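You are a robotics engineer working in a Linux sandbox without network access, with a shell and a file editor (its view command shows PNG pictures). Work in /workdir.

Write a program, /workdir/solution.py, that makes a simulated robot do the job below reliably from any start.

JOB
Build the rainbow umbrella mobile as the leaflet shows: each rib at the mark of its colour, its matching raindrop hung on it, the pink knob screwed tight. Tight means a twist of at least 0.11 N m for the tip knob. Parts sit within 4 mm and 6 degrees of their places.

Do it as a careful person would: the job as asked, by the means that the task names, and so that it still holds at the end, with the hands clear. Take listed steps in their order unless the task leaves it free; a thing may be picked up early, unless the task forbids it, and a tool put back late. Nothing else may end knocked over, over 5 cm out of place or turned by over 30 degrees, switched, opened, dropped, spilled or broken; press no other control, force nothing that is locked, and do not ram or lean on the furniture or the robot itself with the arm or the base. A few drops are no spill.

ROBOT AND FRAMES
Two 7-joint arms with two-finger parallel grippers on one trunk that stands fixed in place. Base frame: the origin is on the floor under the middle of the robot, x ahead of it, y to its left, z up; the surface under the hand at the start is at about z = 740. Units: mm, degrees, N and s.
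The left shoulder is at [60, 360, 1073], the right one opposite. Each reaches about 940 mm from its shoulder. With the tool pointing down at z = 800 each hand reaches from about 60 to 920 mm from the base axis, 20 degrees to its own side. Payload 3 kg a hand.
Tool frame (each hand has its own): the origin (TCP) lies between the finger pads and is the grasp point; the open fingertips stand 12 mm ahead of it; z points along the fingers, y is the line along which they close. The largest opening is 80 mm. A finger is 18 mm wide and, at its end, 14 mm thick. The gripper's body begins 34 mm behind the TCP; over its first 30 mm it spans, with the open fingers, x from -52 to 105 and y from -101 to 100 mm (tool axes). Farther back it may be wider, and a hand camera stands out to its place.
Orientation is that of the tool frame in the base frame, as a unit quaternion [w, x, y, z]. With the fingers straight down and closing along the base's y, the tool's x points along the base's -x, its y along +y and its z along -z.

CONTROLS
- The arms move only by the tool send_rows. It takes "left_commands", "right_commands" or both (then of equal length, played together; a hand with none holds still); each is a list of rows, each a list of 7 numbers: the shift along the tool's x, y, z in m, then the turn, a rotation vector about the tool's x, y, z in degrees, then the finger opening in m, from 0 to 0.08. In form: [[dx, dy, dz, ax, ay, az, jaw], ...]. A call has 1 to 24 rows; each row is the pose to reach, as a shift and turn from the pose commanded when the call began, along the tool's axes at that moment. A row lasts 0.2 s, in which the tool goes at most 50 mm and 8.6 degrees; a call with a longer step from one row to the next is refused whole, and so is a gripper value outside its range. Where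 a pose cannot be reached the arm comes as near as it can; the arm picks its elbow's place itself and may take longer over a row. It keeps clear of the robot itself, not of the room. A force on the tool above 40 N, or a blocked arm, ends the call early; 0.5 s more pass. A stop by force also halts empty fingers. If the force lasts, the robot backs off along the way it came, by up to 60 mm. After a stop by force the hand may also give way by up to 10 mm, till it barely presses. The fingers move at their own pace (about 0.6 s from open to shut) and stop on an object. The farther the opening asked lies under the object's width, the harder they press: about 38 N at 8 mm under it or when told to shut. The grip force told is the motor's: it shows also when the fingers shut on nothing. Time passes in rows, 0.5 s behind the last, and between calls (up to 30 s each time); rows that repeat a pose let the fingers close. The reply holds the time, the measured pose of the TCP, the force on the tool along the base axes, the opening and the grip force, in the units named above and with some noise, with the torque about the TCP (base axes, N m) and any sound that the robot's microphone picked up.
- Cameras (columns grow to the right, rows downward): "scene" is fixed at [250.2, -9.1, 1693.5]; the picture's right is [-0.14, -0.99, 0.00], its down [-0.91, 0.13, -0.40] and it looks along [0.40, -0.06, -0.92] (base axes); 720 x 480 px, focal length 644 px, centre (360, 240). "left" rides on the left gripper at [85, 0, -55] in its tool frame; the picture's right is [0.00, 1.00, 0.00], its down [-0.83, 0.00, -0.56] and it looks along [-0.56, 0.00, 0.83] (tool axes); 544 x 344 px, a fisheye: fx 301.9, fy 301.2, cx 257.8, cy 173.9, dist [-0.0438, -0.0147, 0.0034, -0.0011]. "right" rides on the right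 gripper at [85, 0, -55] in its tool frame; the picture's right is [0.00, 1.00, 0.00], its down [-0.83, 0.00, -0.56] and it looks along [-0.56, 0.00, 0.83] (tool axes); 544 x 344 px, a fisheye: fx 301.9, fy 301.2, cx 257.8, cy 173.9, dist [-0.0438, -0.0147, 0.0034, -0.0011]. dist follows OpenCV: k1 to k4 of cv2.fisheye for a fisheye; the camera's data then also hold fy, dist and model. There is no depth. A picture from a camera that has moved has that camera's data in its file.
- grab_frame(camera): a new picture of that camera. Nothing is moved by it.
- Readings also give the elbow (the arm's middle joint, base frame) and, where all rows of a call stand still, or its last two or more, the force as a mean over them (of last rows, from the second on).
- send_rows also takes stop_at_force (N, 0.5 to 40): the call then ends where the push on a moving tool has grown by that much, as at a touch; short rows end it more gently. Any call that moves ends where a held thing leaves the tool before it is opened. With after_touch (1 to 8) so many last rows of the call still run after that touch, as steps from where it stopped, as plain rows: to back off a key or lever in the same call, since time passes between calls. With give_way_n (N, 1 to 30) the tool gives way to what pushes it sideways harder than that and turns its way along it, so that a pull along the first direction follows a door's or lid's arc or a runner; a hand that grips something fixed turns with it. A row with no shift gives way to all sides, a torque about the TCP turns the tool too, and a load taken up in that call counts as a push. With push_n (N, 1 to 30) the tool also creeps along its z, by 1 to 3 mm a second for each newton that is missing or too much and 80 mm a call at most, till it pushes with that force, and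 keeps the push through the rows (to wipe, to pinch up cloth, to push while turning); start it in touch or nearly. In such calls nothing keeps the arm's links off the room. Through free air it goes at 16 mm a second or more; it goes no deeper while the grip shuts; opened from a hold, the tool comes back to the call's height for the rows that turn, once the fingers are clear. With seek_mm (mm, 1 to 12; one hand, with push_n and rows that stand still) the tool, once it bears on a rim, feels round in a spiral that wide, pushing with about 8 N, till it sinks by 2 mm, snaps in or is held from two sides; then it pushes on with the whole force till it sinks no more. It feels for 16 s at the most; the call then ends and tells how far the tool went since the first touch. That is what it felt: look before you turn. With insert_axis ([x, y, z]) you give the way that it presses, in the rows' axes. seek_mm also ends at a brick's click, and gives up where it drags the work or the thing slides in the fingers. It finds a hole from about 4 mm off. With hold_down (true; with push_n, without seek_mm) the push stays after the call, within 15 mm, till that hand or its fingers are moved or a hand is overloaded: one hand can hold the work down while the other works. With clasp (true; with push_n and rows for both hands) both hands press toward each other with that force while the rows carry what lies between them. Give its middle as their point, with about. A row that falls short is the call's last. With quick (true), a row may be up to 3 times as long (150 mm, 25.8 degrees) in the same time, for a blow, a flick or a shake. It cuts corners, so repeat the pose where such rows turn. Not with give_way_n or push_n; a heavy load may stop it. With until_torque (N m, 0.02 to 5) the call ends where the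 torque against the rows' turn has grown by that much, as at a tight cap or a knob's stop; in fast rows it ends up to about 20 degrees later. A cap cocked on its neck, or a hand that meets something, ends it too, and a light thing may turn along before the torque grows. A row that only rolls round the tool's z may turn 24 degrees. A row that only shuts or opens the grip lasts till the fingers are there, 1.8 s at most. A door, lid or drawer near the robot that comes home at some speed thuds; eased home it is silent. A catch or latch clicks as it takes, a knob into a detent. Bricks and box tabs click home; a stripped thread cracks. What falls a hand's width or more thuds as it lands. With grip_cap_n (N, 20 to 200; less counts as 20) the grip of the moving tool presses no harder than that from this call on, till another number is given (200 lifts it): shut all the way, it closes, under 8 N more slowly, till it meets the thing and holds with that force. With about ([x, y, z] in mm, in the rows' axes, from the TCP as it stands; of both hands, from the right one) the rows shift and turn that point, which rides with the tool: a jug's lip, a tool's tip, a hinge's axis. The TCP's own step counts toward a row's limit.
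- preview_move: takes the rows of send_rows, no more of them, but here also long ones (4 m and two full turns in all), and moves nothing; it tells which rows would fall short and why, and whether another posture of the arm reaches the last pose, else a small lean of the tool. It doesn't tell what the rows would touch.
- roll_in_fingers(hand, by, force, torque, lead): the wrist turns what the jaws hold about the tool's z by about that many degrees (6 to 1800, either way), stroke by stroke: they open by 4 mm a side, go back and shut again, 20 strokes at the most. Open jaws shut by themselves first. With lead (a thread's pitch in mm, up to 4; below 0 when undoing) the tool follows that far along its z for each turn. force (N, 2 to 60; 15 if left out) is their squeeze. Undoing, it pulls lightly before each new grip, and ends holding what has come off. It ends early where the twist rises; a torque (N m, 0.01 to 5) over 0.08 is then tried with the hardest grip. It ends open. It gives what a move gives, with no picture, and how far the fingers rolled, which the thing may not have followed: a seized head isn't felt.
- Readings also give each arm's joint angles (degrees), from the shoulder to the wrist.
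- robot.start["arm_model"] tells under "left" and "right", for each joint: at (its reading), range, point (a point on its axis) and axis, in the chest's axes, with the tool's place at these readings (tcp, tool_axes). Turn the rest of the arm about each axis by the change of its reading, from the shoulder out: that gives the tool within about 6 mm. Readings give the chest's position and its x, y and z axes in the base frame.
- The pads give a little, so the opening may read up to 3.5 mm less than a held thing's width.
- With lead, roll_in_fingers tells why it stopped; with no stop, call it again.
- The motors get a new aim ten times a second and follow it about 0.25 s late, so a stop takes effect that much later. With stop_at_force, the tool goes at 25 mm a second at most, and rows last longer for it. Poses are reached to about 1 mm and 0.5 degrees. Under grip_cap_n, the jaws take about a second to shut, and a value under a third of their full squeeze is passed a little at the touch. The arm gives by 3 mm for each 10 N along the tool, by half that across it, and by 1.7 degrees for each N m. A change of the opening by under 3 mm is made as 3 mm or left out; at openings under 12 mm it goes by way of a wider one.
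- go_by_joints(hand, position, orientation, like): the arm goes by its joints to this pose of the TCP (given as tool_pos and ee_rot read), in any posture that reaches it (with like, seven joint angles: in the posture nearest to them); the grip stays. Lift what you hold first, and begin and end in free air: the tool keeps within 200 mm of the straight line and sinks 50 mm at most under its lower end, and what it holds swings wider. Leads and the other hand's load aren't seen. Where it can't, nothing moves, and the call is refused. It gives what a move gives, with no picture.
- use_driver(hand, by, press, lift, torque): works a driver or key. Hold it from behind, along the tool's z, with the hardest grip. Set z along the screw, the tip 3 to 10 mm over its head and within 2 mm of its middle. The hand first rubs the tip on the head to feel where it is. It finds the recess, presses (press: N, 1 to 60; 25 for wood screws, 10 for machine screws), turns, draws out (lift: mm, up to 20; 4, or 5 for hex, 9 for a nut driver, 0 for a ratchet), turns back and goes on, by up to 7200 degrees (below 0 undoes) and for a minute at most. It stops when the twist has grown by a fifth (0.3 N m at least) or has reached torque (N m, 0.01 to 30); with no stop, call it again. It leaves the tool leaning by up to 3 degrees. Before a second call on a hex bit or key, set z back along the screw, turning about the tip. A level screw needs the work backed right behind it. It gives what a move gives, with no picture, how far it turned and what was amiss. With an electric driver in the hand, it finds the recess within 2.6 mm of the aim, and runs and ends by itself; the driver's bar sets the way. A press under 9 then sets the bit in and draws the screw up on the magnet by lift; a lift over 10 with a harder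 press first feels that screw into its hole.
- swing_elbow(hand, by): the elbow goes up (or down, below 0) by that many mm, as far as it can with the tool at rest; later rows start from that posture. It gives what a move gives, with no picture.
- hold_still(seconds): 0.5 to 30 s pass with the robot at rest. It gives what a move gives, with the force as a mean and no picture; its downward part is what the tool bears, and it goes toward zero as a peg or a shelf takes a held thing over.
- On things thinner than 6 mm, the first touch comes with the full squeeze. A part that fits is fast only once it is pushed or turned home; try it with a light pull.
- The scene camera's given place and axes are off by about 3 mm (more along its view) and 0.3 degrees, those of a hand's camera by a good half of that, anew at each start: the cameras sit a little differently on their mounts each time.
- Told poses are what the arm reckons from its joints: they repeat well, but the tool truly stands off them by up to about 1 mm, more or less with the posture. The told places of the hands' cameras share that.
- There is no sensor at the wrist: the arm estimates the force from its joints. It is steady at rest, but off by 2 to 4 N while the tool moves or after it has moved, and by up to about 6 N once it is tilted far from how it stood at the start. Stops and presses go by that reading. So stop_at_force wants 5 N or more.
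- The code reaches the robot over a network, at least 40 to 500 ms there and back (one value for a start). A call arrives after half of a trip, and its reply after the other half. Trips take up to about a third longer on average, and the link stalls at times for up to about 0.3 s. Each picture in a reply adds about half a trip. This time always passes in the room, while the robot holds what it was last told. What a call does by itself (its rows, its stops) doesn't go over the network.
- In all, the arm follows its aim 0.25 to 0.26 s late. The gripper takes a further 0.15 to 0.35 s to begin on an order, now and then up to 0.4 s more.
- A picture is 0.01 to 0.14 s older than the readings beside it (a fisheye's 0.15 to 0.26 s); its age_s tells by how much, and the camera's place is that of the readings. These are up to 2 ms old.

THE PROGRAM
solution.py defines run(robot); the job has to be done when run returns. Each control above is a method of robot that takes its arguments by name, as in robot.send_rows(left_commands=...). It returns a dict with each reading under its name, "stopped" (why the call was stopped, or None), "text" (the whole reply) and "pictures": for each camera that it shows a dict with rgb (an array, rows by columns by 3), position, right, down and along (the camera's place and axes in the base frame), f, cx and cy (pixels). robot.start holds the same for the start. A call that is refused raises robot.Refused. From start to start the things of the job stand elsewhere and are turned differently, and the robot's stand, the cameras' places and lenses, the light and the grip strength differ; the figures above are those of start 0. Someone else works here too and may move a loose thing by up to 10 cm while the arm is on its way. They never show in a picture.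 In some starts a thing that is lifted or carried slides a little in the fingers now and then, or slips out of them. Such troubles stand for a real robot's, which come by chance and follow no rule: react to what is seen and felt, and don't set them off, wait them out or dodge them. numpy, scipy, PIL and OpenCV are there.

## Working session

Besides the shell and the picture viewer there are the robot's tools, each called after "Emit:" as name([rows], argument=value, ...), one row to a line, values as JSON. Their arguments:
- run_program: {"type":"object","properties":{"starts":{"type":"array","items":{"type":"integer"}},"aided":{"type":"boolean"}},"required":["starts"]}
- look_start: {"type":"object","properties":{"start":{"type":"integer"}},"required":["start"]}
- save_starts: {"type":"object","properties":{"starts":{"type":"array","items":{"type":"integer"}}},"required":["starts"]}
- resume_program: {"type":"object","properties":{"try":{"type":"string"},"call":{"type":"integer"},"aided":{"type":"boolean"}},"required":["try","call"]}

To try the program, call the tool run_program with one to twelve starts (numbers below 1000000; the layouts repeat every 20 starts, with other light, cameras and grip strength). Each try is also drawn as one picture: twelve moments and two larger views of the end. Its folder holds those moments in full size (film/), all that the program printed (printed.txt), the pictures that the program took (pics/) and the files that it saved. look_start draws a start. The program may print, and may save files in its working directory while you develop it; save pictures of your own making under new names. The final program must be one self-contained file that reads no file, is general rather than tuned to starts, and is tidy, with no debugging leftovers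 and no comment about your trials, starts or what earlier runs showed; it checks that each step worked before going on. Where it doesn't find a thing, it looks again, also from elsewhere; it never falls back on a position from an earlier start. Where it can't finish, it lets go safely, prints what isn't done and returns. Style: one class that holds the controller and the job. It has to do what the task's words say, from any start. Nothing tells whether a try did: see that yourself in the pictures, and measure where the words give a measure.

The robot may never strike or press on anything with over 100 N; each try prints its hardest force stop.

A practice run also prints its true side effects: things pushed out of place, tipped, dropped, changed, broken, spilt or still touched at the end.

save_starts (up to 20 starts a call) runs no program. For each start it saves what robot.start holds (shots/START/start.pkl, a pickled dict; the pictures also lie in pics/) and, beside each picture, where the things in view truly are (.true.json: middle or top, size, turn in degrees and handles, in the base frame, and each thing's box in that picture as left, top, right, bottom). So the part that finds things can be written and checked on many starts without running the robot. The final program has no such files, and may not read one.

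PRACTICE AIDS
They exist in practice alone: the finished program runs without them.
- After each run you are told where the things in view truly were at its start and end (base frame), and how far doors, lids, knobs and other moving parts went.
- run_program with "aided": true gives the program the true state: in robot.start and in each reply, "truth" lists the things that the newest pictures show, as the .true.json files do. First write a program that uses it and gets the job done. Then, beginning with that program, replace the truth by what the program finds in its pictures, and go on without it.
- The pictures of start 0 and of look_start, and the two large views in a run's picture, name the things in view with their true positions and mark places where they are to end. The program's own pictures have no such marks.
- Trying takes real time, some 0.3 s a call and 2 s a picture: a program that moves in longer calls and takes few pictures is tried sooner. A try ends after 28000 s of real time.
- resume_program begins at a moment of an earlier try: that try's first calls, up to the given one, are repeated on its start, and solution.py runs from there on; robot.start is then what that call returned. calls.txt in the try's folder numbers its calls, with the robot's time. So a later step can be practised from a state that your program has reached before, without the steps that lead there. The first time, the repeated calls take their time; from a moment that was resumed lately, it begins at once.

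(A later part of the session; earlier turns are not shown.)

```bash
cd /workdir; ls; wc -l src/*.py; cat src/1_geometry.py
```

```text
dev
pics
runs
shots
solution.py
src
start0
v
  240 src/1_geometry.py
  338 src/2_vision.py
  724 src/3_job.py
 1302 total
"""Builds the rainbow umbrella mobile: ribs, crown ring, knob, raindrops.

Everything is found with the two hand cameras. Outline models of the parts are fitted to the
edges in the pictures, first coarsely from above and then from close by before each grip and
each placing. Poses are 4 x 4 matrices; units are mm, degrees, N and s.
"""
import cv2
import numpy as np
from numpy.linalg import inv, norm
from scipy.optimize import linear_sum_assignment
from scipy.spatial.transform import Rotation


# ------------------------------------------------------------------ poses

def shift(x=0.0, y=0.0, z=0.0):
    pose = np.eye(4)
    pose[:3, 3] = x, y, z
    return pose


def turn(x=0.0, y=0.0, z=0.0):
    """The pose turned by the rotation vector x, y, z."""
    pose = np.eye(4)
    pose[:3, :3] = Rotation.from_rotvec([x, y, z], degrees=True).as_matrix()
    return pose


def twist(step):
    return shift(*step[:3]) @ turn(*step[3:])


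def untwist(pose):
    return np.r_[pose[:3, 3], Rotation.from_matrix(pose[:3, :3]).as_rotvec(degrees=True)]


def carry(pose, points):
    return np.asarray(points, float) @ pose[:3, :3].T + pose[:3, 3]


def spot(pose):
    return pose[:3, 3]


def bearing(vector):
    return np.degrees(np.arctan2(vector[1], vector[0]))


def wrap(angle, middle=0.0):
    return (angle - middle + 180.0) % 360.0 - 180.0 + middle


def lean(pose):
    """The angle between a pose's z and the vertical."""
    return np.degrees(np.arccos(np.clip(abs(pose[2, 2]), 0.0, 1.0)))


def unit(vectors):
    return vectors / np.maximum(norm(vectors, axis=-1, keepdims=True), 1e-9)


def arc(x, z, radius, first, last, count):
    angles = np.radians(np.linspace(first, last, count))
    return [(x + radius * np.cos(a), z + radius * np.sin(a)) for a in angles]


DOWN = turn(y=180.0)        # fingers down, hand camera toward the robot


# ------------------------------------------------------------------ shapes
# A shape has edge samples (point, tangent, the normals of the two faces that meet there and
# the outward direction), solids that hide what lies behind them, and points on its skin.

def shape(edges=(), solids=(), skin=()):
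    return {"edges": np.array(edges, float).reshape(-1, 5, 3), "solids": list(solids),
            "skin": np.array(skin, float).reshape(-1, 3)}


def box(low, high):
    """A solid: its pose, its corners and no outline."""
    return np.eye(4), np.minimum(low, high), np.maximum(low, high), None


def prism(loops, half, pose=np.eye(4)):
    """A solid with an outline in x and z (four cells a mm) that reaches `half` along y."""
    low, high = np.min(loops[0], 0), np.max(loops[0], 0)
    cells = np.zeros(np.ceil((high - low)[::-1] * 4 + 1).astype(int), np.uint8)
    cv2.fillPoly(cells, [np.int32(np.round((np.array(p) - low) * 4)) for p in loops], 1)
    return pose, np.array([low[0], -half, low[1]]), np.array([high[0], half, high[1]]), cells


def cylinder(radius, bottom, top):
    return prism([arc(0, 0, radius, 0, 360, 33)], (top - bottom) / 2,
                 shift(z=(top + bottom) / 2) @ turn(x=90))


def along(a, b, step):
    """Points on a line, each in the middle of a piece about `step` long."""
    a, b = np.array(a, float), np.array(b, float)
    count = max(1, round(norm(b - a) / step))
    return [a + (b - a) * (k + 0.5) / count for k in range(count)]


def marking(a, b, outward, facing, step=1.5):
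    """Edge samples of a line that shows wherever it isn't hidden."""
    tangent, facing = unit(np.subtract(b, a)), np.array(facing, float)
    return [(p, tangent, facing, -facing, outward) for p in along(a, b, step)]


def plate(loops, half=2.0):
    """A flat part: an outline (counterclockwise) with holes (clockwise) in x and z."""
    edges, y = [], np.array([0.0, 1.0, 0.0])
    for loop in loops:
        corners = np.array([(x, 0.0, z) for x, z in loop])
        tangents = unit(np.roll(corners, -1, 0) - corners)
        walls = np.cross(y, tangents)
        for k, (a, b) in enumerate(zip(corners, np.roll(corners, -1, 0))):
            for p in along(a, b, 2.0):
                edges += [(p + side * half * y, tangents[k], walls[k], side * y, walls[k] + side * y)
                          for side in (-1, 1)]
            if walls[k] @ tangents[k - 1] > 0.05:
                edges += [(a + part * half * y, y, walls[k - 1], walls[k], walls[k - 1] + walls[k])
                          for part in (-0.45, -0.15, 0.15, 0.45)]
    skin = np.array([edge[0] for edge in edges])[::3]
    return shape(edges, [prism(loops, half)], skin)


def lathe(profile, solids, facets=48):
    """A round part: a profile (radius, height), counterclockwise, turned about z."""
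    edges, corners = [], np.array([(r, 0.0, z) for r, z in profile])
    tangents = unit(np.diff(corners, axis=0))
    walls = np.cross([0.0, 1.0, 0.0], tangents)
    before, after = turn(z=-180 / facets), turn(z=180 / facets)
    for k, wall in enumerate(walls):
        edges += [(p, tangents[k], carry(before, wall), carry(after, wall), wall)
                  for p in along(corners[k], corners[k + 1], 1.5)]
        if k:
            edges.append((corners[k], (0, 1, 0), walls[k - 1], wall, walls[k - 1] + wall))
    edges = np.concatenate([carry(turn(z=360 * k / facets), edges) for k in range(facets)])
    return shape(edges, solids, edges[::7, 0])


def hole_shape():
    """The crown ring's hole, which shows as a darker spot."""
    rim = marking((3.25, -0.5, RING_HEIGHT), (3.25, 0.5, RING_HEIGHT), (1, 0, 0), (0, 0, 1))
    return shape([carry(turn(z=angle), rim) for angle in range(0, 360, 20)])


def ring_shape():
    """The crown ring, from the middle of its bottom."""
    ring = lathe([(0, 0), (RING_RADIUS, 0), (RING_RADIUS, RING_HEIGHT), (0, RING_HEIGHT)],
                 [cylinder(RING_RADIUS - 0.2, 0, RING_HEIGHT - 0.1)])
    return {**ring, "edges": np.concatenate([ring["edges"], hole_shape()["edges"]])}


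def hub_shape():
    """The stand, from the middle of its hub's top; x points at the red mark."""
    up, edges, tones = (0, 0, 1), [], []
    inner, outer, half = SLOT_RADIUS - 6.6, SLOT_RADIUS + 6.6, 2.75
    slot = marking((inner, -1.5, 0), (inner, 1.5, 0), (-1, 0, 0), up, 1.0)
    mark = []
    for side in (-1, 1):
        slot += marking((inner + 1, side * half, 0), (outer - 1, side * half, 0), (0, side, 0), up)
        mark += list(carry(turn(z=side * 21.75), marking((30, 0, 0), (36, 0, 0), (0, side, 0), up)))
    for angle in (-19, -16, -13, -10, 10, 13, 16, 19):
        mark += list(carry(turn(z=angle), marking((28.7, -1, 0), (28.7, 1, 0), (-1, 0, 0), up, 2)))
    for k in range(7):
        edges += list(carry(turn(z=k * SECTOR), slot + mark))
        tones += [DARK] * len(slot) + [k] * len(mark)
    drums = [(65, -88, -74), (38, -16, -0.5), (7, 0, POST_TOP), (2.5, POST_TOP, STUD_TOP)]
    skin = [(x, y, top) for radius, _, top in drums for x, y in arc(0, 0, radius, 0, 345, 24)]
    return {**shape(edges, [cylinder(*drum) for drum in drums[1:]], skin), "tones": np.array(tones)}


def pads_shape(opening):
    """The black finger pads in the tool frame."""
    edges, front = [], (1, 0, 0)
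    for side in (-1, 1):
        def y(depth):
            return side * (opening / 2 + depth)
        edges += marking((8.8, y(9.4), -3), (8.8, y(9.4), 9), (0, side, 0), front, 0.8)
        edges += marking((8.8, y(2), 10.45), (8.8, y(8), 10.45), (0, 0, 1), front, 0.8)
        edges += marking((-7, y(8.3), -4.3), (7, y(8.3), -4.3), (0, side, 0), (0, 0, -1), 1.2)
        edges += marking((-8.8, y(2), -4.3), (-8.8, y(7), -4.3), (-1, 0, 0), (0, 0, -1), 0.8)
    return shape(edges)


def hand_shape(opening):
    """The gripper with its camera, as boxes in the tool frame."""
    solids = [box((-27, -102, -130), (27, 102, -34)), box((-53, -22, -130), (0, 22, -42)),
              box((-56, -56, -260), (56, 56, -105))]
    for side in (-1, 1):
        gap = side * opening / 2
        solids += [box((-9.5, gap, -5), (9.5, gap + side * 14.5, 12.5)),
                   box((-10, gap + side * 7, -12), (10, gap + side * 20, -3)),
                   box((-11.5, gap + side * 10, -36), (11.5, gap + side * 26, -12))]
    return shape(solids=solids + [box((30, -19, -110), (106, 19, -38))])


def rack_shape(length, width):
    x, y = np.meshgrid(np.linspace(-length / 2, length / 2, 25), np.linspace(-width / 2, width / 2, 13))
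    return shape(solids=[box((-length / 2, -width / 2, -RACK_HEIGHT), (length / 2, width / 2, 0))],
                 skin=np.stack([x, y, 0 * x], -1))


COLOURS = ("red", "orange", "yellow", "green", "teal", "blue", "purple")   # round the hub
HUES = np.array([1.0, 25.0, 48.0, 117.0, 178.0, 222.0, 268.0, 338.0])      # these and pink
PINK, DARK = 7, 8

TABLE = 740.0
RACK_HEIGHT = 17.0
HUB_TOP = TABLE + 88.0
POST_TOP, RING_SEAT, KNOB_SEAT, STUD_TOP = 57.0, 58.0, 70.0, 79.0      # over the hub
SLOT_RADIUS = 21.0
SECTOR = 360.0 / 7
TAB_DEPTH = 14.0
RING_RADIUS, RING_HEIGHT = 18.5, 12.0

# A rib: from the middle of its tab's root, x toward the hook. A raindrop: from its hole.
RIB_OUTLINE = [(-12, 0), (-6, 0), (-6, -12.6), (-4.6, -TAB_DEPTH), (4.6, -TAB_DEPTH), (6, -12.6), (6, 0),
               (15.4, 0), (18.5, 3.7), (23.2, 6.7), (30, 8.1), (37.3, 7.2), (43, 4.3), (46.4, 0), (49.3, 0),
               (52, 3.4), (57.4, 5.1), (63, 3.9), (66.8, 0), (91.9, 0), (93, 3), (89, 8.4), (86.4, 8.5),
               (85.4, 5), (75.8, 5), (73.4, 13), (70.2, 19.7), (65.2, 26.6), (60.1, 32), (49.9, 39.9),
               (39.6, 45.6), (29.4, 49.9), (19.2, 53), (9, 55.4), (-1.3, 57.1), (-12, 58)]
DROP_OUTLINE = arc(0, -27, 18, 166, 374, 19) + arc(0, 35.5, 2.7, 14, 166, 4)
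SHAPES = {
    "rib": plate([RIB_OUTLINE]),
    "raindrop": plate([DROP_OUTLINE, arc(0, 0, 7.3, 360, 20, 18)]),
    "ring": ring_shape(),
    "knob": lathe([(0, 0), (12.9, 0), (12.9, 12.9), (12, 16.4), (9.1, 20.3), (4.8, 23), (0, 24)],
                  [cylinder(12.7, 0, 13), cylinder(8, 13, 20)]),
    "stand": hub_shape(),
    "rib rack": rack_shape(234, 124),
    "raindrop rack": rack_shape(213, 114),
}
# Where the parts stand in their racks, from the middle of the rack's top.
RACK_PLACES = {
    "rib": [shift(35 * k, -42.5, 0) @ turn(z=90) for k in range(-3, 4)],
    "raindrop": [shift(32 * k, 32 if k % 2 else -32, 30) @ turn(z=-90) for k in range(-3, 4)],
}
```

```bash
cd /workdir; cat src/2_vision.py
```

```text
# ------------------------------------------------------------------ pictures
# A view is a white-balanced picture with its lens and the poses of its camera and its hand.
# A thing is a dict with a shape, a pose and a tone (a colour's index, PINK or DARK).

CAMERA = shift(85.0, 0.0, -54.65) @ turn(y=-34.25) @ turn(z=90.0)      # in the tool frame


def thing(form, pose, tone=None):
    return {"shape": form, "pose": pose, "tone": tone}


def project(view, points):
    """Pixel places of points in a fisheye picture."""
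    x, y, z = np.moveaxis(carry(inv(view["pose"]), points), -1, 0)
    radius = np.maximum(np.hypot(x, y), 1e-9)
    angle = np.minimum(np.arctan2(radius, z), 1.3)
    scale = angle * np.polyval([*view["dist"][::-1], 1.0], angle ** 2) / radius
    return np.stack([x * scale, y * scale], -1) * view["focal"] + view["centre"]


def in_picture(view, pixels, border=4):
    size = np.array(view["rgb"].shape[1::-1])
    return ((pixels > border) & (pixels < size - 1 - border)).all(-1) \
        & (norm(pixels - view["centre"], axis=-1) < 292)


def sample(image, pixels, how=cv2.INTER_LINEAR):
    return cv2.remap(image, pixels.astype(np.float32), None, how, borderMode=cv2.BORDER_REPLICATE)


def hidden(points, eye, things):
    """Which points lie behind the solids of these things, seen from `eye`."""
    behind = np.zeros(len(points), bool)
    for item in things:
        for pose, low, high, cells in item["shape"]["solids"]:
            back = inv(item["pose"] @ pose)
            start, end = carry(back, points), carry(back, eye)
            if np.all((end > low) & (end < high)):
                continue
            ray = end - start + 1e-9
            a, b = (low - start) / ray, (high - start) / ray
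            enter = np.maximum(np.minimum(a, b).max(1), 0.0)
            leave = np.minimum(np.maximum(a, b).min(1), 1.0)
            hit = np.flatnonzero((enter < leave) & ~behind)
            if cells is not None and len(hit):
                parts = np.linspace(enter[hit], leave[hit], 14, axis=1)[..., None]
                inside = start[hit, None] + parts * ray[hit, None]
                index = np.round((inside - low) * 4).astype(int)
                hit = hit[cells[index[..., 2], index[..., 0]].any(1)]
            behind[hit] = True
    return behind


def hue_and_saturation(rgb):
    hsv = cv2.cvtColor(np.clip(rgb, 1.0, None).astype(np.float32), cv2.COLOR_RGB2HSV)
    return hsv[..., 0], hsv[..., 1]


def likeness(rgb, tone):
    """From 0 to 1: how well colours match the hue of a tone."""
    hue, saturation = hue_and_saturation(rgb)
    width = np.array([16.0, 11.0, 13.0, 35.0, 25.0, 22.0, 28.0, 22.0])[tone]
    return np.exp(-(wrap(hue - HUES[tone]) / width) ** 2) * np.clip((saturation - 0.12) / 0.25, 0, 1)


def white_balance(rgb):
    """The colour of the bright, nearly grey and unclipped part of a picture."""
    pixels = cv2.GaussianBlur(rgb.astype(np.float32), (0, 0), 1.0).reshape(-1, 3)
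    pixels = pixels[(pixels.max(1) < 250) & (pixels.min(1) > 0.65 * pixels.max(1))]
    pixels = pixels[pixels.min(1) >= np.percentile(pixels.min(1), 60)]
    return np.median(pixels / pixels.mean(1, keepdims=True), 0)


# ------------------------------------------------------------------ fitting outlines

def match_edges(view, item, reach, others):
    """Looks for a thing's outline within `reach` pixels of where its pose puts it.

    Gives the outline's visible points, the pixels by which each moves across the edge for a mm,
    the distance to the edge found and that edge's weight (0 where there is none).
    """
    form, pose, eye = item["shape"], item["pose"], spot(view["pose"])
    edges = form["edges"] @ pose[:3, :3].T
    edges[:, 0] += spot(pose)
    sight = eye - edges[:, 0]
    keep = (edges[:, 2] * sight).sum(1) * (edges[:, 3] * sight).sum(1) < 0
    keep &= in_picture(view, project(view, edges[:, 0]))
    keep[keep] = ~hidden(edges[keep, 0] + 0.35 * unit(edges[keep, 4]), eye, [item, *others])
    points, tones = edges[keep, 0], np.broadcast_to(form.get("tones", item["tone"]), len(keep))[keep]
    if not len(points):
        return points, points, np.zeros(0), np.zeros(0)
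    pixels = project(view, points)
    slope = np.stack([project(view, points + 0.1 * axis) - pixels for axis in np.eye(3)], 2) * 10
    ahead = unit(np.einsum("nij,nj->ni", slope, edges[keep, 1]))
    across = ahead[:, ::-1] * [1, -1]
    across *= np.sign(np.einsum("ni,nij,nj->n", across, slope, edges[keep, 4]))[:, None]

    steps = np.arange(-reach - 2.0, reach + 2.01, 0.5)
    line = pixels[:, None] + steps[:, None] * across[:, None]
    profile = np.mean([sample(view["rgb"], line + k * ahead[:, None], cv2.INTER_CUBIC)
                       for k in (-0.8, 0.0, 0.8)], 0)
    strength = norm(profile[:, 4:-1] - profile[:, 1:-4], axis=2)
    strength = (strength[:, 1:] + strength[:, :-1]) / 2
    inner, outer = profile[:, :-6], profile[:, 6:]
    dark, tint = (tones == DARK)[:, None], np.minimum(tones, PINK)[:, None]
    darker = (outer.sum(2) - inner.sum(2)) / np.maximum(outer.sum(2), 30.0)
    fitting = np.where(dark, np.clip(2.5 * darker, 0, 1),
                       np.clip(likeness(inner, tint) - 0.8 * likeness(outer, tint), 0, 1))[:, 1:-1]
    before, here, after = strength[:, :-2], strength[:, 1:-1], strength[:, 2:]
    steps = steps[4:-4]
    score = np.sqrt(here) * fitting * ((here >= before) & (here > after) & (here > 7) & (fitting > 0.15))
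    best = (score * (1 - 0.5 * (steps / reach) ** 2)).argmax(1)
    at = np.arange(len(best)), best
    bend = np.minimum(before[at] - 2 * here[at] + after[at], -1e-6)
    offset = steps[best] + np.clip(0.25 * (before[at] - after[at]) / bend, -0.25, 0.25)
    return points, np.einsum("ni,nij->nj", across, slope), offset, np.minimum(score[at] / 3.5, 1.0)


def fit(views, items, slack, others=(), reaches=(6, 4, 2.5, 2), frame=None):
    """Moves things as one body till their outlines lie on the edges in the views.

    `slack` tells how far off the six coordinates of `frame` (else of the first thing) may be.
    Gives the motion in the base frame, the share of the outline found and the points found.
    """
    frame = items[0]["pose"] if frame is None else frame
    stiffness = np.diag(1.0 / np.square(slack))
    step, motion, share, found = np.zeros(6), np.eye(4), 0.0, 0
    for reach in reaches:
        moved = [{**item, "pose": motion @ item["pose"]} for item in items]
        matches = [match_edges(view, item, reach,
                               [*view["hands"], *others, *(m for m in moved if m is not item)])
                   for view in views for item in moved]
        points, slopes, offsets, weights = (np.concatenate(part) for part in zip(*matches))
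        if np.count_nonzero(weights) < 8:
            return motion, 0.0, 0
        now = motion @ frame
        rows = np.hstack([slopes @ now[:3, :3],
                          np.radians(np.cross(points - spot(now), slopes) @ now[:3, :3])])
        change = np.zeros(6)
        for scale in np.geomspace(reach, max(0.5, reach / 4), 8):
            weight = weights / (1 + ((offsets - rows @ change) / scale) ** 2) ** 2
            change = np.linalg.solve(rows.T @ (rows * weight[:, None]) + stiffness,
                                     rows.T @ (weight * offsets) - stiffness @ step)
        step = untwist(twist(step) @ twist(change))
        motion = frame @ twist(step) @ inv(frame)
        found = np.count_nonzero((weights > 0) & (abs(offsets - rows @ change) < 1.0))
        share = found / len(points)
    return motion, share, found


def far_end_shift(view, item):
    """The shift that puts the far end of a held flat part where the hand's camera sees it, if it does."""
    points, slopes, offsets, weights = match_edges(view, item, 9, [])
    across = abs(unit(slopes) @ view["tool"][:3, 1]) < 0.5
    rows = project(view, points)[:, 1]
    end = across & (rows < rows[across].min(initial=1000.0) + 1.5) & (weights > 0.2)
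    if np.count_nonzero(end) < 3:
        return None
    return np.median(slopes[end] * (offsets[end] / norm(slopes[end], axis=1) ** 2)[:, None], 0)


# ------------------------------------------------------------------ searching the table

CELL = 2.0
GRID = np.stack(np.meshgrid(np.arange(280, 960, CELL), np.arange(-660, 360, CELL), indexing="ij"), -1)


def plan(view, height):
    """The picture laid out on a level plane, and where it shows that plane."""
    points = np.dstack([GRID, np.full(GRID.shape[:2], height)])
    pixels, sparse = project(view, points), points[2::4, 2::4]
    behind = hidden(sparse.reshape(-1, 3), spot(view["pose"]), view["hands"]).reshape(sparse.shape[:2])
    behind = cv2.resize(cv2.dilate(behind.astype(np.uint8), np.ones((3, 3))), GRID.shape[1::-1])
    return sample(view["rgb"], pixels), in_picture(view, pixels) & (behind == 0)


def paleness(views, height):
    """Near 0 where some view shows bare table, well below it on dark or coloured things."""
    layers = []
    for view in views:
        rgb, seen = plan(view, height)
        level = np.log(np.maximum(rgb.min(2), 12.0))
        layers.append(np.where(seen, level - np.percentile(level[seen], 75), np.nan))
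    return np.array(layers)


def stencil(mask):
    return (mask / mask.sum()).astype(np.float32)


def offsets_within(radius):
    return np.mgrid[-radius:radius + 1:CELL, -radius:radius + 1:CELL]


def smooth(image, kernel):
    return cv2.filter2D(image.astype(np.float32), -1, kernel.astype(np.float32))


def peaks(score, count, area=True, apart=30):
    """The cells with the highest scores, some way apart."""
    score, cells = np.where(area, score, -np.inf), []
    for _ in range(count):
        cells.append(np.unravel_index(score.argmax(), score.shape))
        score[norm(GRID - GRID[cells[-1]], axis=2) < apart] = -np.inf
    return cells


def rack_guesses(views, form):
    """Dark oblongs of a rack's size with pale table on all four sides."""
    pale = np.nan_to_num(np.fmax.reduce(paleness(views, TABLE + RACK_HEIGHT)), nan=-0.6)
    half, (x, y), scores = form["solids"][0][2], offsets_within(150), []
    yaws = np.arange(-18, 19, 3)
    for yaw in np.radians(yaws):
        u, v = x * np.cos(yaw) + y * np.sin(yaw), y * np.cos(yaw) - x * np.sin(yaw)
        sides = []
        for a, b, length, width in ((u, v, half[0], half[1]), (v, u, half[1], half[0])):
            for sign in (-1, 1):
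                band = (abs(b) < width) & (abs(sign * a - length) < 12)
                sides.append(smooth(pale, stencil(band & (sign * a > length))
                                    - stencil(band & (sign * a < length))))
        scores.append(np.mean(sides, 0) + np.min(sides, 0))
    return [shift(*GRID[cell], TABLE + RACK_HEIGHT) @ turn(z=yaws[np.argmax(scores, 0)[cell]])
            for cell in peaks(np.max(scores, 0), 3)]


def tone_maps(views, height):
    """For each tone, how well the views agree that there is something of it at this height."""
    total, count = 0.0, 0
    for view in views:
        rgb, seen = plan(view, height)
        total, count = total + seen * likeness(rgb, np.arange(8)[:, None, None]), count + seen
    return (total / np.maximum(count, min(2, len(views)))).astype(np.float32)


def pattern_guesses(probes, height, area):
    """Level poses that bring each probe (a map, x, y) onto a high value of its map."""
    best, yaws = np.full(GRID.shape[:2], -np.inf), np.zeros(GRID.shape[:2])
    for yaw in range(0, 360, 5):
        score = sum(np.roll(layer, -np.int32(np.round(carry(turn(z=yaw), (x, y, 0))[:2] / CELL)), (0, 1))
                    for layer, x, y in probes)
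        yaws[score > best] = yaw
        best = np.maximum(best, score)
    return [shift(*GRID[cell], height) @ turn(z=yaws[cell]) for cell in peaks(best, 4, area, 12)]


def stand_guesses(views, area, ribs):
    """Poses at which the hub's marks and the mounted ribs show their colours."""
    probes = []
    for height, radii in ((0, (100, 108)), (20, (50, 84)), (44, (20, 54))):
        maps = [cv2.GaussianBlur(layer, (0, 0), 1.0) for layer in tone_maps(views, HUB_TOP + height)]
        places = [(k, radius, 0) for k in ribs for radius in radii]
        places += [(k, 33, side) for k in range(7) for side in (-14, 14) if height == 0]
        probes += [(maps[k], *carry(turn(z=k * SECTOR + side), (radius, 0, 0))[:2])
                   for k, radius, side in places]
    return pattern_guesses(probes, HUB_TOP, area)


def ring_guesses(views, area):
    """Dark grey discs with pale table all round."""
    x, y = offsets_within(34)
    radius, angle = np.hypot(x, y), np.degrees(np.arctan2(y, x))
    pale = np.nan_to_num(np.fmax.reduce(paleness(views, TABLE + RING_HEIGHT / 2)), nan=-0.6)
    round_it = [smooth(pale, stencil((abs(radius - 27) < 5) & (abs(wrap(angle - a)) < 30)))
                for a in range(0, 360, 60)]
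    score = np.sort(round_it, 0)[1] - smooth(pale, stencil(abs(radius - 11) < 5))
    return [shift(*GRID[cell], TABLE) for cell in peaks(score, 8, area)]


def knob_guesses(views, area):
    """Pink blobs."""
    radius = np.hypot(*offsets_within(30))
    score = smooth(tone_maps(views, TABLE + 12)[PINK], stencil(radius < 11) - stencil(abs(radius - 25) < 4))
    return [shift(*GRID[cell], TABLE) for cell in peaks(score, 4, area)]


def face_tones(views, item, others):
    """How well the visible face of a flat part matches each of the seven colours."""
    outline = item["shape"]["skin"] * [1, 0, 1]
    middle = outline.mean(0) + [0, 0, 12]
    points, votes = carry(item["pose"], middle + 0.75 * (outline - middle)), []
    for view in views:
        pixels = project(view, points)
        seen = in_picture(view, pixels) & ~hidden(points, spot(view["pose"]), [*view["hands"], *others])
        if seen.any():
            votes.append(likeness(sample(view["rgb"], pixels[None, seen]), np.arange(7)[:, None]))
    return np.hstack(votes).mean(1) if votes else np.zeros(7)


def tumbled_guesses(views, item, twins, area):
    """Poses, turned any way, in which a flat part covers the patches of its colour that aren't its twins'."""
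    patches = []
    for view in views:
        strong = np.clip((hue_and_saturation(view["rgb"])[1] - 0.3) / 0.2, 0, 1)
        patch = 1.6 * np.minimum(1.5 * strong * likeness(view["rgb"], item["tone"]), 1.0) - 0.6
        for twin in twins:
            pixels = project(view, carry(twin["pose"], twin["shape"]["skin"]))
            hull = cv2.convexHull(np.int32(pixels))
            cv2.polylines(cv2.fillConvexPoly(patch, hull, 0.0), [hull], True, 0.0, 7)
        patches.append({**view, "rgb": patch.astype(np.float32)})
    _, low, _, cells = item["shape"]["solids"][0]
    z, x = np.nonzero(cells[10::20, 10::20])
    face = np.stack([low[0] + 2.5 + 5 * x, 0 * x, low[2] + 2.5 + 5 * z], 1)
    face = face[::len(face) // 120 + 1]
    middle = face.mean(0)

    def cover(turns, places, blur):
        points = np.einsum("nij,kj->nki", turns.as_matrix(), face - middle) + places[:, None]
        score = -0.05 * len(views) * np.maximum(TABLE - points[..., 2].min(1), 0.0)
        for view in patches:
            pixels = project(view, points)
            values = sample(cv2.GaussianBlur(view["rgb"], (0, 0), blur), pixels) * in_picture(view, pixels)
            score += values.mean(1) * (0.1 + abs((turns.apply([0, 1, 0]) * unit(spot(view["pose"]) - places)).sum(1)))
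        return score

    heights = TABLE + np.array([2.0, 20.0, 45.0, 80.0])
    blobs = [sum(cv2.GaussianBlur(np.maximum(values, 0) * seen, (0, 0), 5.0)
                 for values, seen in (plan(view, height) for view in patches)) for height in heights]
    chance, guesses = np.random.default_rng(0), []
    for cell in peaks(np.max(blobs, 0), 2, area, 50):
        start = np.r_[GRID[cell], heights[np.argmax(blobs, 0)[cell]]]
        turns = Rotation.from_quat(chance.normal(size=(2400, 4)))
        places = start + chance.normal(size=(2400, 3)) * 9.0
        for size, groups in zip(np.geomspace(12.0, 1.0, 10), (60, 60, 40, 30, 20, 15, 10, 8, 6, 4)):
            score = cover(turns, places, 0.5 + size / 4)
            kept = []
            for k in np.argsort(-score)[:600]:
                if len(kept) < groups and (not kept or (turns[kept] * turns[k].inv()).magnitude().min() > 0.4):
                    kept.append(k)
            parents = np.repeat(kept, 900 // len(kept))
            noise = chance.normal(size=(len(parents), 6)) * size * (np.diff(parents, prepend=-1) == 0)[:, None]
            winners = turns[kept], places[kept]
            turns = Rotation.from_rotvec(noise[:, :3], degrees=True) * turns[parents]
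            places = places[parents] + 0.5 * noise[:, 3:]
        guesses += [shift(*place) @ turn(*rotation.as_rotvec(degrees=True)) @ shift(*-middle)
                    for rotation, place in zip(*winners)]
    return guesses
```

```bash
cd /workdir; sed -n 1,420p src/3_job.py
```

```text
# ------------------------------------------------------------------ the job

HANDS = ("left", "right")
OTHER = {"left": "right", "right": "left"}
SIDE = {"left": 1.0, "right": -1.0}
SHOULDER = {"left": np.array([60.0, 360.0]), "right": np.array([60.0, -360.0])}
SHOULDER_HEIGHT = 1073.0
REACH = 722.0               # from a shoulder to its wrist
CLEAR_HEIGHT = 945.0        # above all that stands on the table
ELBOW_ROOM = 178.0          # round the stand's axis, for a hand beside the ribs
TIGHT = 0.11
PITCH = 1.2                 # of the stud's thread
FLAT = ("rib", "raindrop")
WRIST_MIDDLE = -45.0        # of the last joint
NOTCH = shift(80.6, 0.0, -2.2)      # a hanging raindrop's hole, in its rib's frame
DROP_LEAN = 15.0
SAG = 1.5                   # of a rib in its slot
TRIES = 5


class Trouble(Exception):
    """A step did not work; `missing` names a thing that has to be looked for."""

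    def __init__(self, text, missing=None):
        super().__init__(text)
        self.missing = missing


def kind_of(name):
    return name.split()[-1]


def slot_pose(stand, colour):
    return stand @ turn(z=colour * SECTOR) @ shift(x=SLOT_RADIUS)


def upright(pose, height):
    return shift(*spot(pose)[:2], height) @ turn(z=bearing(pose[:3, 0]))


def apart(a, b):
    """The level distance between two poses."""
    return norm(spot(a)[:2] - spot(b)[:2])


class MobileBuilder:
    def __init__(self, robot):
        self.robot = robot
        self.readings = dict(robot.start)
        self.opening = {hand: 80.0 for hand in HANDS}
        self.mount = {hand: np.eye(4) for hand in HANDS}    # corrections of the cameras' places
        self.white = {}
        self.things = {}
        self.held = {}              # hand: the name of what it holds, and the tool in that thing's frame
        self.mounted = ["stand"]    # the stand and all that is on it
        self.area = None            # the cells of the table round the racks
        self.site = None            # where the mobile is built
        self.taken_from = {}

    # -------------------------------------------------------------- moving

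    def tool(self, hand):
        w, x, y, z = self.readings[hand + "_ee_rot"]
        pose = shift(*self.readings[hand + "_tool_pos"])
        pose[:3, :3] = Rotation.from_quat([x, y, z, w]).as_matrix()
        return pose

    def width(self, hand):
        return self.readings[hand + "_grip_width"]

    def pose(self, name):
        return self.things[name]["pose"]

    def set_pose(self, name, pose):
        motion = pose @ inv(self.pose(name))
        for key in self.mounted if name == "stand" else [name]:
            self.things[key]["pose"] = motion @ self.pose(key)

    def call(self, control, **arguments):
        reply = getattr(self.robot, control)(**arguments)
        self.readings.update(reply)
        for hand, (name, grip) in self.held.items():
            self.set_pose(name, self.tool(hand) @ inv(grip))
        return reply

    def wrist(self, hand, pose):
        """The middle of the wrist's range at this place, as a turn about the vertical."""
        return bearing(spot(pose)[:2] - SHOULDER[hand]) - 57.0 * SIDE[hand]

    def yaw(self, hand, pose):
        return wrap(bearing(pose[:3, 1]) - 90.0, self.wrist(hand, pose))

    def strain(self, hand, pose):
        """Below 1 where the arm reaches a pose, and the smaller the more easily."""
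        x, y, z = carry(inv(pose @ shift(z=-210.0)), [*SHOULDER[hand], SHOULDER_HEIGHT])
        return max(np.hypot(np.hypot(x, y) - 88.0, z) / REACH,
                   abs(self.yaw(hand, pose) - self.wrist(hand, pose)) / 165.0)

    def send(self, hand, poses, start=None, **options):
        """Plays poses as rows; tells whether they all ran."""
        start = self.tool(hand) if start is None else start
        rows = [[*(step[:3] / 1000), *step[3:], self.opening[hand] / 1000]
                for step in (untwist(inv(start) @ pose) for pose in poses)]
        reply = self.call("send_rows", **{hand + "_commands": np.array(rows).tolist()}, **options)
        miss = untwist(inv(poses[-1]) @ self.tool(hand))
        return not reply["stopped"] and norm(miss[:3]) < 12.0 and norm(miss[3:]) < 4.0

    def leg(self, hand, start, goal, speed):
        """The poses of a straight move that eases in and out."""
        swing = self.yaw(hand, goal) - self.yaw(hand, start)
        tilt = untwist(inv(start) @ turn(z=-swing) @ goal)[3:]
        way = spot(goal) - spot(start)
        count = int(max(norm(way) / (0.2 * speed), (abs(swing) + norm(tilt)) / 8.2) + 2.0)
        pace = np.minimum(np.minimum(np.arange(1, count + 1), np.arange(count, 0, -1)) / 2.0, 1.0)
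        return [shift(*(spot(start) + part * way)) @ turn(z=part * swing) @ shift(*-spot(start))
                @ start @ turn(*(part * tilt)) for part in np.cumsum(pace) / pace.sum()]

    def move(self, hand, *goals, speed=220.0, **options):
        """Goes through the goals on straight ways; tells whether the hand got there."""
        poses = [self.tool(hand)]
        for goal in goals:
            poses += self.leg(hand, poses[-1], goal, speed)
        poses.append(poses[-1])
        for chunk in np.array_split(np.arange(1, len(poses)), int(np.ceil((len(poses) - 1) / 21))):
            if not self.send(hand, [poses[k] for k in chunk], poses[chunk[0] - 1], **options):
                return False
        return True

    def go(self, hand, *goals, **options):
        if not self.move(hand, *goals, **options):
            raise Trouble(f"the {hand} hand did not get where it should")

    def slide(self, hand, place, **options):
        """Shifts the held part to a place without turning it; tells whether it got there."""
        way = spot(place) - spot(self.pose(self.held[hand][0]))
        return self.move(hand, shift(*way) @ self.tool(hand), **options)

    def settle(self, hand, pose):
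        """Brings the held part to a pose in free air and makes up for what the arm falls short."""
        self.go(hand, self.tool_for(hand, pose), speed=25.0, stop_at_force=8.0)
        for _ in range(2):
            if norm(spot(pose) - spot(self.pose(self.held[hand][0]))) > 0.6:
                self.slide(hand, pose)

    def rise(self, hand, height):
        self.go(hand, self.tool(hand) @ shift(z=-height), speed=70.0)

    def over(self, hand, pose):
        """The pose lifted till the hand and its load clear all that is on the table."""
        load = 70.0 if hand in self.held and kind_of(self.held[hand][0]) in FLAT else 15.0
        return shift(z=max(CLEAR_HEIGHT + load - pose[2, 3], 0.0)) @ pose

    def straighten(self, hand):
        """Keeps the elbow in the arm's upright plane, away from the room to either side."""
        joints = self.readings[hand + "_joint angles"]
        if abs(joints[2]) > 15.0:
            toward = bearing(spot(self.tool(hand) @ shift(z=-210.0))[:2] - SHOULDER[hand])
            like = [float(-SIDE[hand] * toward), joints[1], 0.0, joints[3], 0.0, joints[5], joints[6]]
            self.call("go_by_joints", hand=hand, position=list(self.readings[hand + "_tool_pos"]),
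                      orientation=list(self.readings[hand + "_ee_rot"]), like=like)

    def travel(self, hand, goal):
        """Up, across and down."""
        for pose in (self.tool(hand), goal):
            corner = self.over(hand, pose)
            if norm(untwist(inv(self.tool(hand)) @ corner)) > 3.0:
                self.go(hand, corner)
            self.straighten(hand)
        if corner[2, 3] > goal[2, 3]:
            self.go(hand, goal)

    def park(self, hand):
        right = -355.0 if self.site is None else self.site[1, 3] - 320.0
        rest = {"left": shift(340.0, 340.0, 1130.0), "right": shift(470.0, right, 1080.0)}[hand] @ DOWN
        if apart(self.tool(hand), rest) > 30.0:
            self.travel(hand, rest)

    def roll(self, hand, angle):
        """Turns the hand about its own axis."""
        parts = (1 - np.cos(np.linspace(0.0, np.pi, int(abs(angle) / 12.0) + 5))) / 2
        if not self.send(hand, [self.tool(hand) @ turn(z=angle * part) for part in parts[1:]]):
            raise Trouble(f"the {hand} wrist did not turn")

    def set_fingers(self, hand, opening):
        self.opening[hand] = opening
        self.send(hand, [self.tool(hand)] * 2)

    def hold(self, hand, name):
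        """Notes that the hand holds a thing, which the fingers have centred between them."""
        pose = inv(self.tool(hand)) @ self.pose(name)
        normal = pose[:3, 1] if kind_of(name) in FLAT else unit(np.cross(pose[:3, 2], (1, 0, 0)))
        pose[:3, :3] = turn(*np.degrees(np.cross(normal, (0, np.sign(normal[1]), 0))))[:3, :3] @ pose[:3, :3]
        pose[1, 3] = 0.0
        self.held[hand] = name, inv(pose)
        self.set_pose(name, self.tool(hand) @ pose)

    def holder(self, name):
        return next((hand for hand, (key, _) in self.held.items() if key == name), None)

    def release(self, hand, opening):
        self.held.pop(hand, None)
        self.set_fingers(hand, opening)

    def tool_for(self, hand, pose):
        """Where the tool has to be for the part that it holds to be at `pose`."""
        return pose @ self.held[hand][1]

    def room(self, pose, opening, skip):
        """The least gap between the hand, as it comes along its z, and the things round it."""
        points = carry(inv(pose), np.vstack([carry(item["pose"], item["shape"]["skin"])
                                             for name, item in self.things.items() if name not in skip]))
        gaps = [np.maximum(low - [0, 0, 1000] - points, points - high)
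                for _, low, high, _ in hand_shape(opening)["solids"]]
        return min((norm(np.maximum(gap, 0), axis=1) + np.minimum(gap.max(1), 0)).min() for gap in gaps)

    def overreach(self, pose):
        """How far the hand goes behind the racks, where the leaflet leans back, or far to their right."""
        x, y, z = carry(pose, [(0, 101, -36), (0, -101, -36), (106, 0, -38), (-53, 0, -42)]).T
        behind = x - self.pose("rib rack")[0, 3] - 0.65 * (z - TABLE) - 125.0
        beside = self.pose("raindrop rack")[1, 3] - 240.0 - y
        return max(behind.max(), beside.max(), 0.0)

    # -------------------------------------------------------------- seeing

    def look(self, hand):
        picture = self.call("grab_frame", camera=hand)["pictures"][hand]
        u, _, v = np.linalg.svd(np.array([picture["right"], picture["down"], picture["along"]]).T)
        told = shift(*picture["position"])
        told[:3, :3] = u @ v
        tool = told @ inv(CAMERA)
        if hand not in self.white:
            self.white[hand] = white_balance(picture["rgb"])
        return {"rgb": (picture["rgb"] / self.white[hand]).astype(np.float32),
                "pose": tool @ self.mount[hand] @ CAMERA, "tool": tool, "hand": hand,
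                "opening": self.width(hand), "focal": np.array([picture["f"], picture["fy"]]),
                "centre": np.array([picture["cx"], picture["cy"]]) - 0.5, "dist": list(picture["dist"]),
                "hands": [thing(hand_shape(self.width(h)), self.tool(h)) for h in HANDS]}

    def calibrate(self, hand, views):
        """Finds how the camera sits on the hand from the finger pads in its pictures."""
        own = [{**view, "pose": CAMERA, "hands": []} for view in views]
        motion, share, _ = fit(own, [thing(pads_shape(views[0]["opening"]), np.eye(4), DARK)],
                               [2, 2, 2, 0.2, 0.2, 0.2], reaches=(12, 8, 4, 2, 2), frame=shift(*spot(CAMERA)))
        if share < 0.5:
            raise Trouble(f"the {hand} camera does not show its fingers")
        self.mount[hand] = inv(motion)
        for view in views:
            view["pose"] = view["tool"] @ self.mount[hand] @ CAMERA

    def match(self, views, names, slack, guess=None, **options):
        """Fits known things as one body; gives the first one's pose, the share and the points found."""
        guess = self.pose(names[0]) if guess is None else guess
        step = guess @ inv(self.pose(names[0]))
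        items = [{**self.things[name], "pose": step @ self.pose(name)} for name in names]
        others = [item for name, item in self.things.items() if name not in names]
        motion, share, found = fit(views, items, slack, others, **options)
        return motion @ guess, share, found

    def locate(self, views, name, slack, least=0.6, **options):
        """Corrects the pose of a thing that is about where it is thought to be; tells whether it is."""
        pose, share, _ = self.match(views, self.mounted if name == "stand" else [name], slack, **options)
        if share > least:
            self.set_pose(name, pose)
        return share > least

    def find_rack(self, views, kind):
        best = 0.0, None, None
        for guess in rack_guesses(views, SHAPES[kind + " rack"]):
            parts = [thing(SHAPES[kind], guess @ place) for place in RACK_PLACES[kind]]
            votes = np.array([face_tones(views, part, [p for p in parts if p is not part]) for part in parts])
            for part, tone in zip(parts, linear_sum_assignment(-votes)[1]):
                part["tone"] = tone
            motion, share, _ = fit(views, parts, [6, 6, 1, 0.1, 0.1, 3], reaches=(8, 6, 4, 3, 2), frame=guess)
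            if share > best[0]:
                best = share, motion @ guess, [{**part, "pose": motion @ part["pose"]} for part in parts]
        share, rack, parts = best
        if share > 0.4:
            self.things[kind + " rack"] = thing(SHAPES[kind + " rack"], rack)
            self.things.update({f"{COLOURS[part['tone']]} {kind}": part for part in parts})
        return share > 0.4

    def find(self, views, name, least=0.55):
        """Searches the whole table for the stand, the ring or the knob; tells whether it is there."""
        self.things.setdefault(name, thing(SHAPES[name], np.eye(4), {"ring": DARK, "knob": PINK}.get(name)))
        if name == "stand":
            ribs = [self.things[key]["tone"] for key in self.mounted if kind_of(key) == "rib"]
            names, guesses = self.mounted, stand_guesses(views, self.area, ribs)
        else:
            names, guesses = [name], {"ring": ring_guesses, "knob": knob_guesses}[name](views, self.area)
        slack = [8, 8, 0.3, 0.1, 0.1, 6 if name == "stand" else 0.1]
        matches = [self.match(views, names, slack, guess, reaches=(14, 9, 6, 4, 2.5, 2)) for guess in guesses]
        pose, share, found = max(matches, key=lambda match: match[2] * (match[1] > least))
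        if share > least and found > 30:
            self.set_pose(name, upright(pose, guesses[0][2, 3]))
        return share > least and found > 30

    def see_stand(self, view):
        """Makes sure of the stand's pose, last by its hub alone, as the ribs have play."""
        self.set_pose("stand", upright(self.pose("stand"), HUB_TOP))
        if not (self.locate([view], "stand", [3, 3, 0.3, 0.1, 0.1, 2], 0.5, reaches=(9, 6, 4, 2.5, 2))
                or self.find([view], "stand", 0.35)):
            raise Trouble("the stand is not to be seen")
        pose, share, found = self.match([view], ["stand"], [1, 1, 0.3, 0.1, 0.1, 1], reaches=(3, 2, 2))
        if share > 0.6 and found > 20:
            self.set_pose("stand", pose)

    def see_rib(self, views, name):
        """Finds how a mounted rib sits in its slot."""
        guess = slot_pose(self.pose("stand"), self.things[name]["tone"]) @ turn(y=SAG)
        if not self.locate(views, name, [1, 1, 1, 2, 3, 2], 0.55, guess=guess, reaches=(12, 8, 5, 3, 2, 2)):
            raise Trouble(f"the {name} is not to be seen in its slot")

    def survey(self):
        views = []
        for hand, y in (("left", 110.0), ("right", -230.0)):
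            own = []
            for x, tilt in ((540.0, 0.0), (620.0, 28.0)):
                self.travel(hand, shift(x, y, 1060.0) @ turn(y=tilt) @ DOWN)
                own.append(self.look(hand))
            self.calibrate(hand, own)
            views += own
            self.park(hand)
        for kind in FLAT:
            if not self.find_rack(views, kind):
                raise Trouble(f"the {kind}s were not found")
        x, left, right = self.pose("rib rack")[0, 3], self.pose("rib rack")[1, 3], self.pose("raindrop rack")[1, 3]
        self.area = ((GRID > (x - 200.0, right - 290.0)) & (GRID < (x + 280.0, left + 150.0))).all(2)
        for name in ("stand", "ring", "knob"):
            if not self.find(views, name):
                raise Trouble(f"the {name} was not found")
        y = (left + right) / 2 - 2.0
        reached = [SHOULDER[hand][0] + np.sqrt(farthest ** 2 - (y - SHOULDER[hand][1]) ** 2)
                   for hand, farthest in (("left", 726.0), ("right", 595.0))]
        self.site = shift(min(x - 50.0, *reached), y, HUB_TOP)

    # -------------------------------------------------------------- picking up and setting down

    def grips(self, name):
        """The ways to take a thing, as tool poses in its frame, and its width between the fingers."""
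        kind, down = kind_of(name), turn(x=180)
        if kind == "rib":
            return [shift(17, 0, 49 + 0.6 * abs(angle)) @ turn(x=angle) @ down for angle in (0, -5, 5)], 4.0
        if kind == "raindrop":
            return [shift(z=35) @ turn(z=angle) @ down for angle in (0, 180)], 4.0
        if kind != "stand":
            height, width = {"ring": (14.5, 36.0), "knob": (16.0, 25.0)}[kind]
        elif "knob" in self.mounted:
            height, width = KNOB_SEAT + 16.0, 25.0
        elif len(self.mounted) > 1:
            height, width = (KNOB_SEAT if "ring" in self.mounted else RING_SEAT) + 14.0, 5.0
        else:
            height, width = 48.0, 14.0
        return [shift(z=height) @ turn(z=angle) @ down for angle in range(0, 360, 15)], width

    def best_grip(self, name, hands, goal=None):
        """The hand and the grip with the most room, also at `goal`."""
        grips, width = self.grips(name)
        skip = self.mounted if name == "stand" else [name]
        places, options = [self.pose(name)] + ([] if goal is None else [goal]), []
        for rank, grip in enumerate(grips):
            poses = [place @ grip for place in places]
            room = min(self.room(pose, width + 14.0, skip) for pose in poses)
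            for hand in hands:
                strain = max(self.strain(hand, pose) for pose in poses)
                swing = abs(self.yaw(hand, poses[0]) - self.yaw(hand, self.tool(hand)))
                if strain < 1.0 and room > 1.5:
                    merit = min(room, 10.0) - min(self.overreach(poses[0]), 20.0) \
                        - 0.05 * self.overreach(poses[0]) - 1.5 * lean(poses[0])
                    options.append((merit - strain - 0.002 * swing, rank, hand))
        if not options:
            raise Trouble(f"there is no way to take the {name}")
        _, rank, hand = max(options)
        return hand, grips[rank]

    def see_before_grip(self, view, name):
        """Finds a thing from close by; tells whether it is where it was thought to be."""
        before, kind = self.pose(name), kind_of(name)
        if kind == "stand":
            self.see_stand(view)
        elif kind in ("ring", "knob"):
            if not (self.locate([view], name, [3, 3, 0.3, 0.1, 0.1, 0.1]) or self.find([view], name)):
                raise Trouble(f"the {name} is not to be seen")
        else:
            row = [name] + [key for key in self.things
                            if kind_of(key) == kind and key not in [name, *self.mounted]]
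            pose, share, _ = self.match([view], row, [2, 2, 1, 0.1, 0.1, 0.5])
            if not self.locate([view], name, [0.5, 0.5, 0.3, 1, 1, 1], guess=pose if share > 0.5 else None,
                               reaches=(3, 2, 2)):
                raise Trouble(f"the {name} is not to be seen")
        return apart(before, self.pose(name)) < 8.0

    def pick(self, name, hands=HANDS, goal=None):
        """Grips a thing; gives the hand that holds it."""
        if self.holder(name):
            self.park(OTHER[self.holder(name)])
            return self.holder(name)
        width = self.grips(name)[1]
        for _ in range(3):
            hand, grip = self.best_grip(name, hands, goal)
            self.park(OTHER[hand])
            self.opening[hand] = width + 14.0
            self.travel(hand, shift(z=50.0) @ self.pose(name) @ grip)
            if self.see_before_grip(self.look(hand), name):
                break
        else:
            raise Trouble(f"the {name} does not stay put")
        self.go(hand, self.pose(name) @ grip, speed=25.0, stop_at_force=8.0)
        self.set_fingers(hand, 0.0)
        if abs(self.width(hand) - width) > 2.5:
            raise Trouble(f"the {name} is not between the fingers")
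        self.taken_from[name] = self.tool(hand)
        self.hold(hand, name)
        return hand

    def set_down(self, hand, tool):
        """Puts a round part on the table, with the tool at about this pose."""
        name = self.held[hand][0]
        self.travel(hand, shift(z=15.0) @ tool)
```

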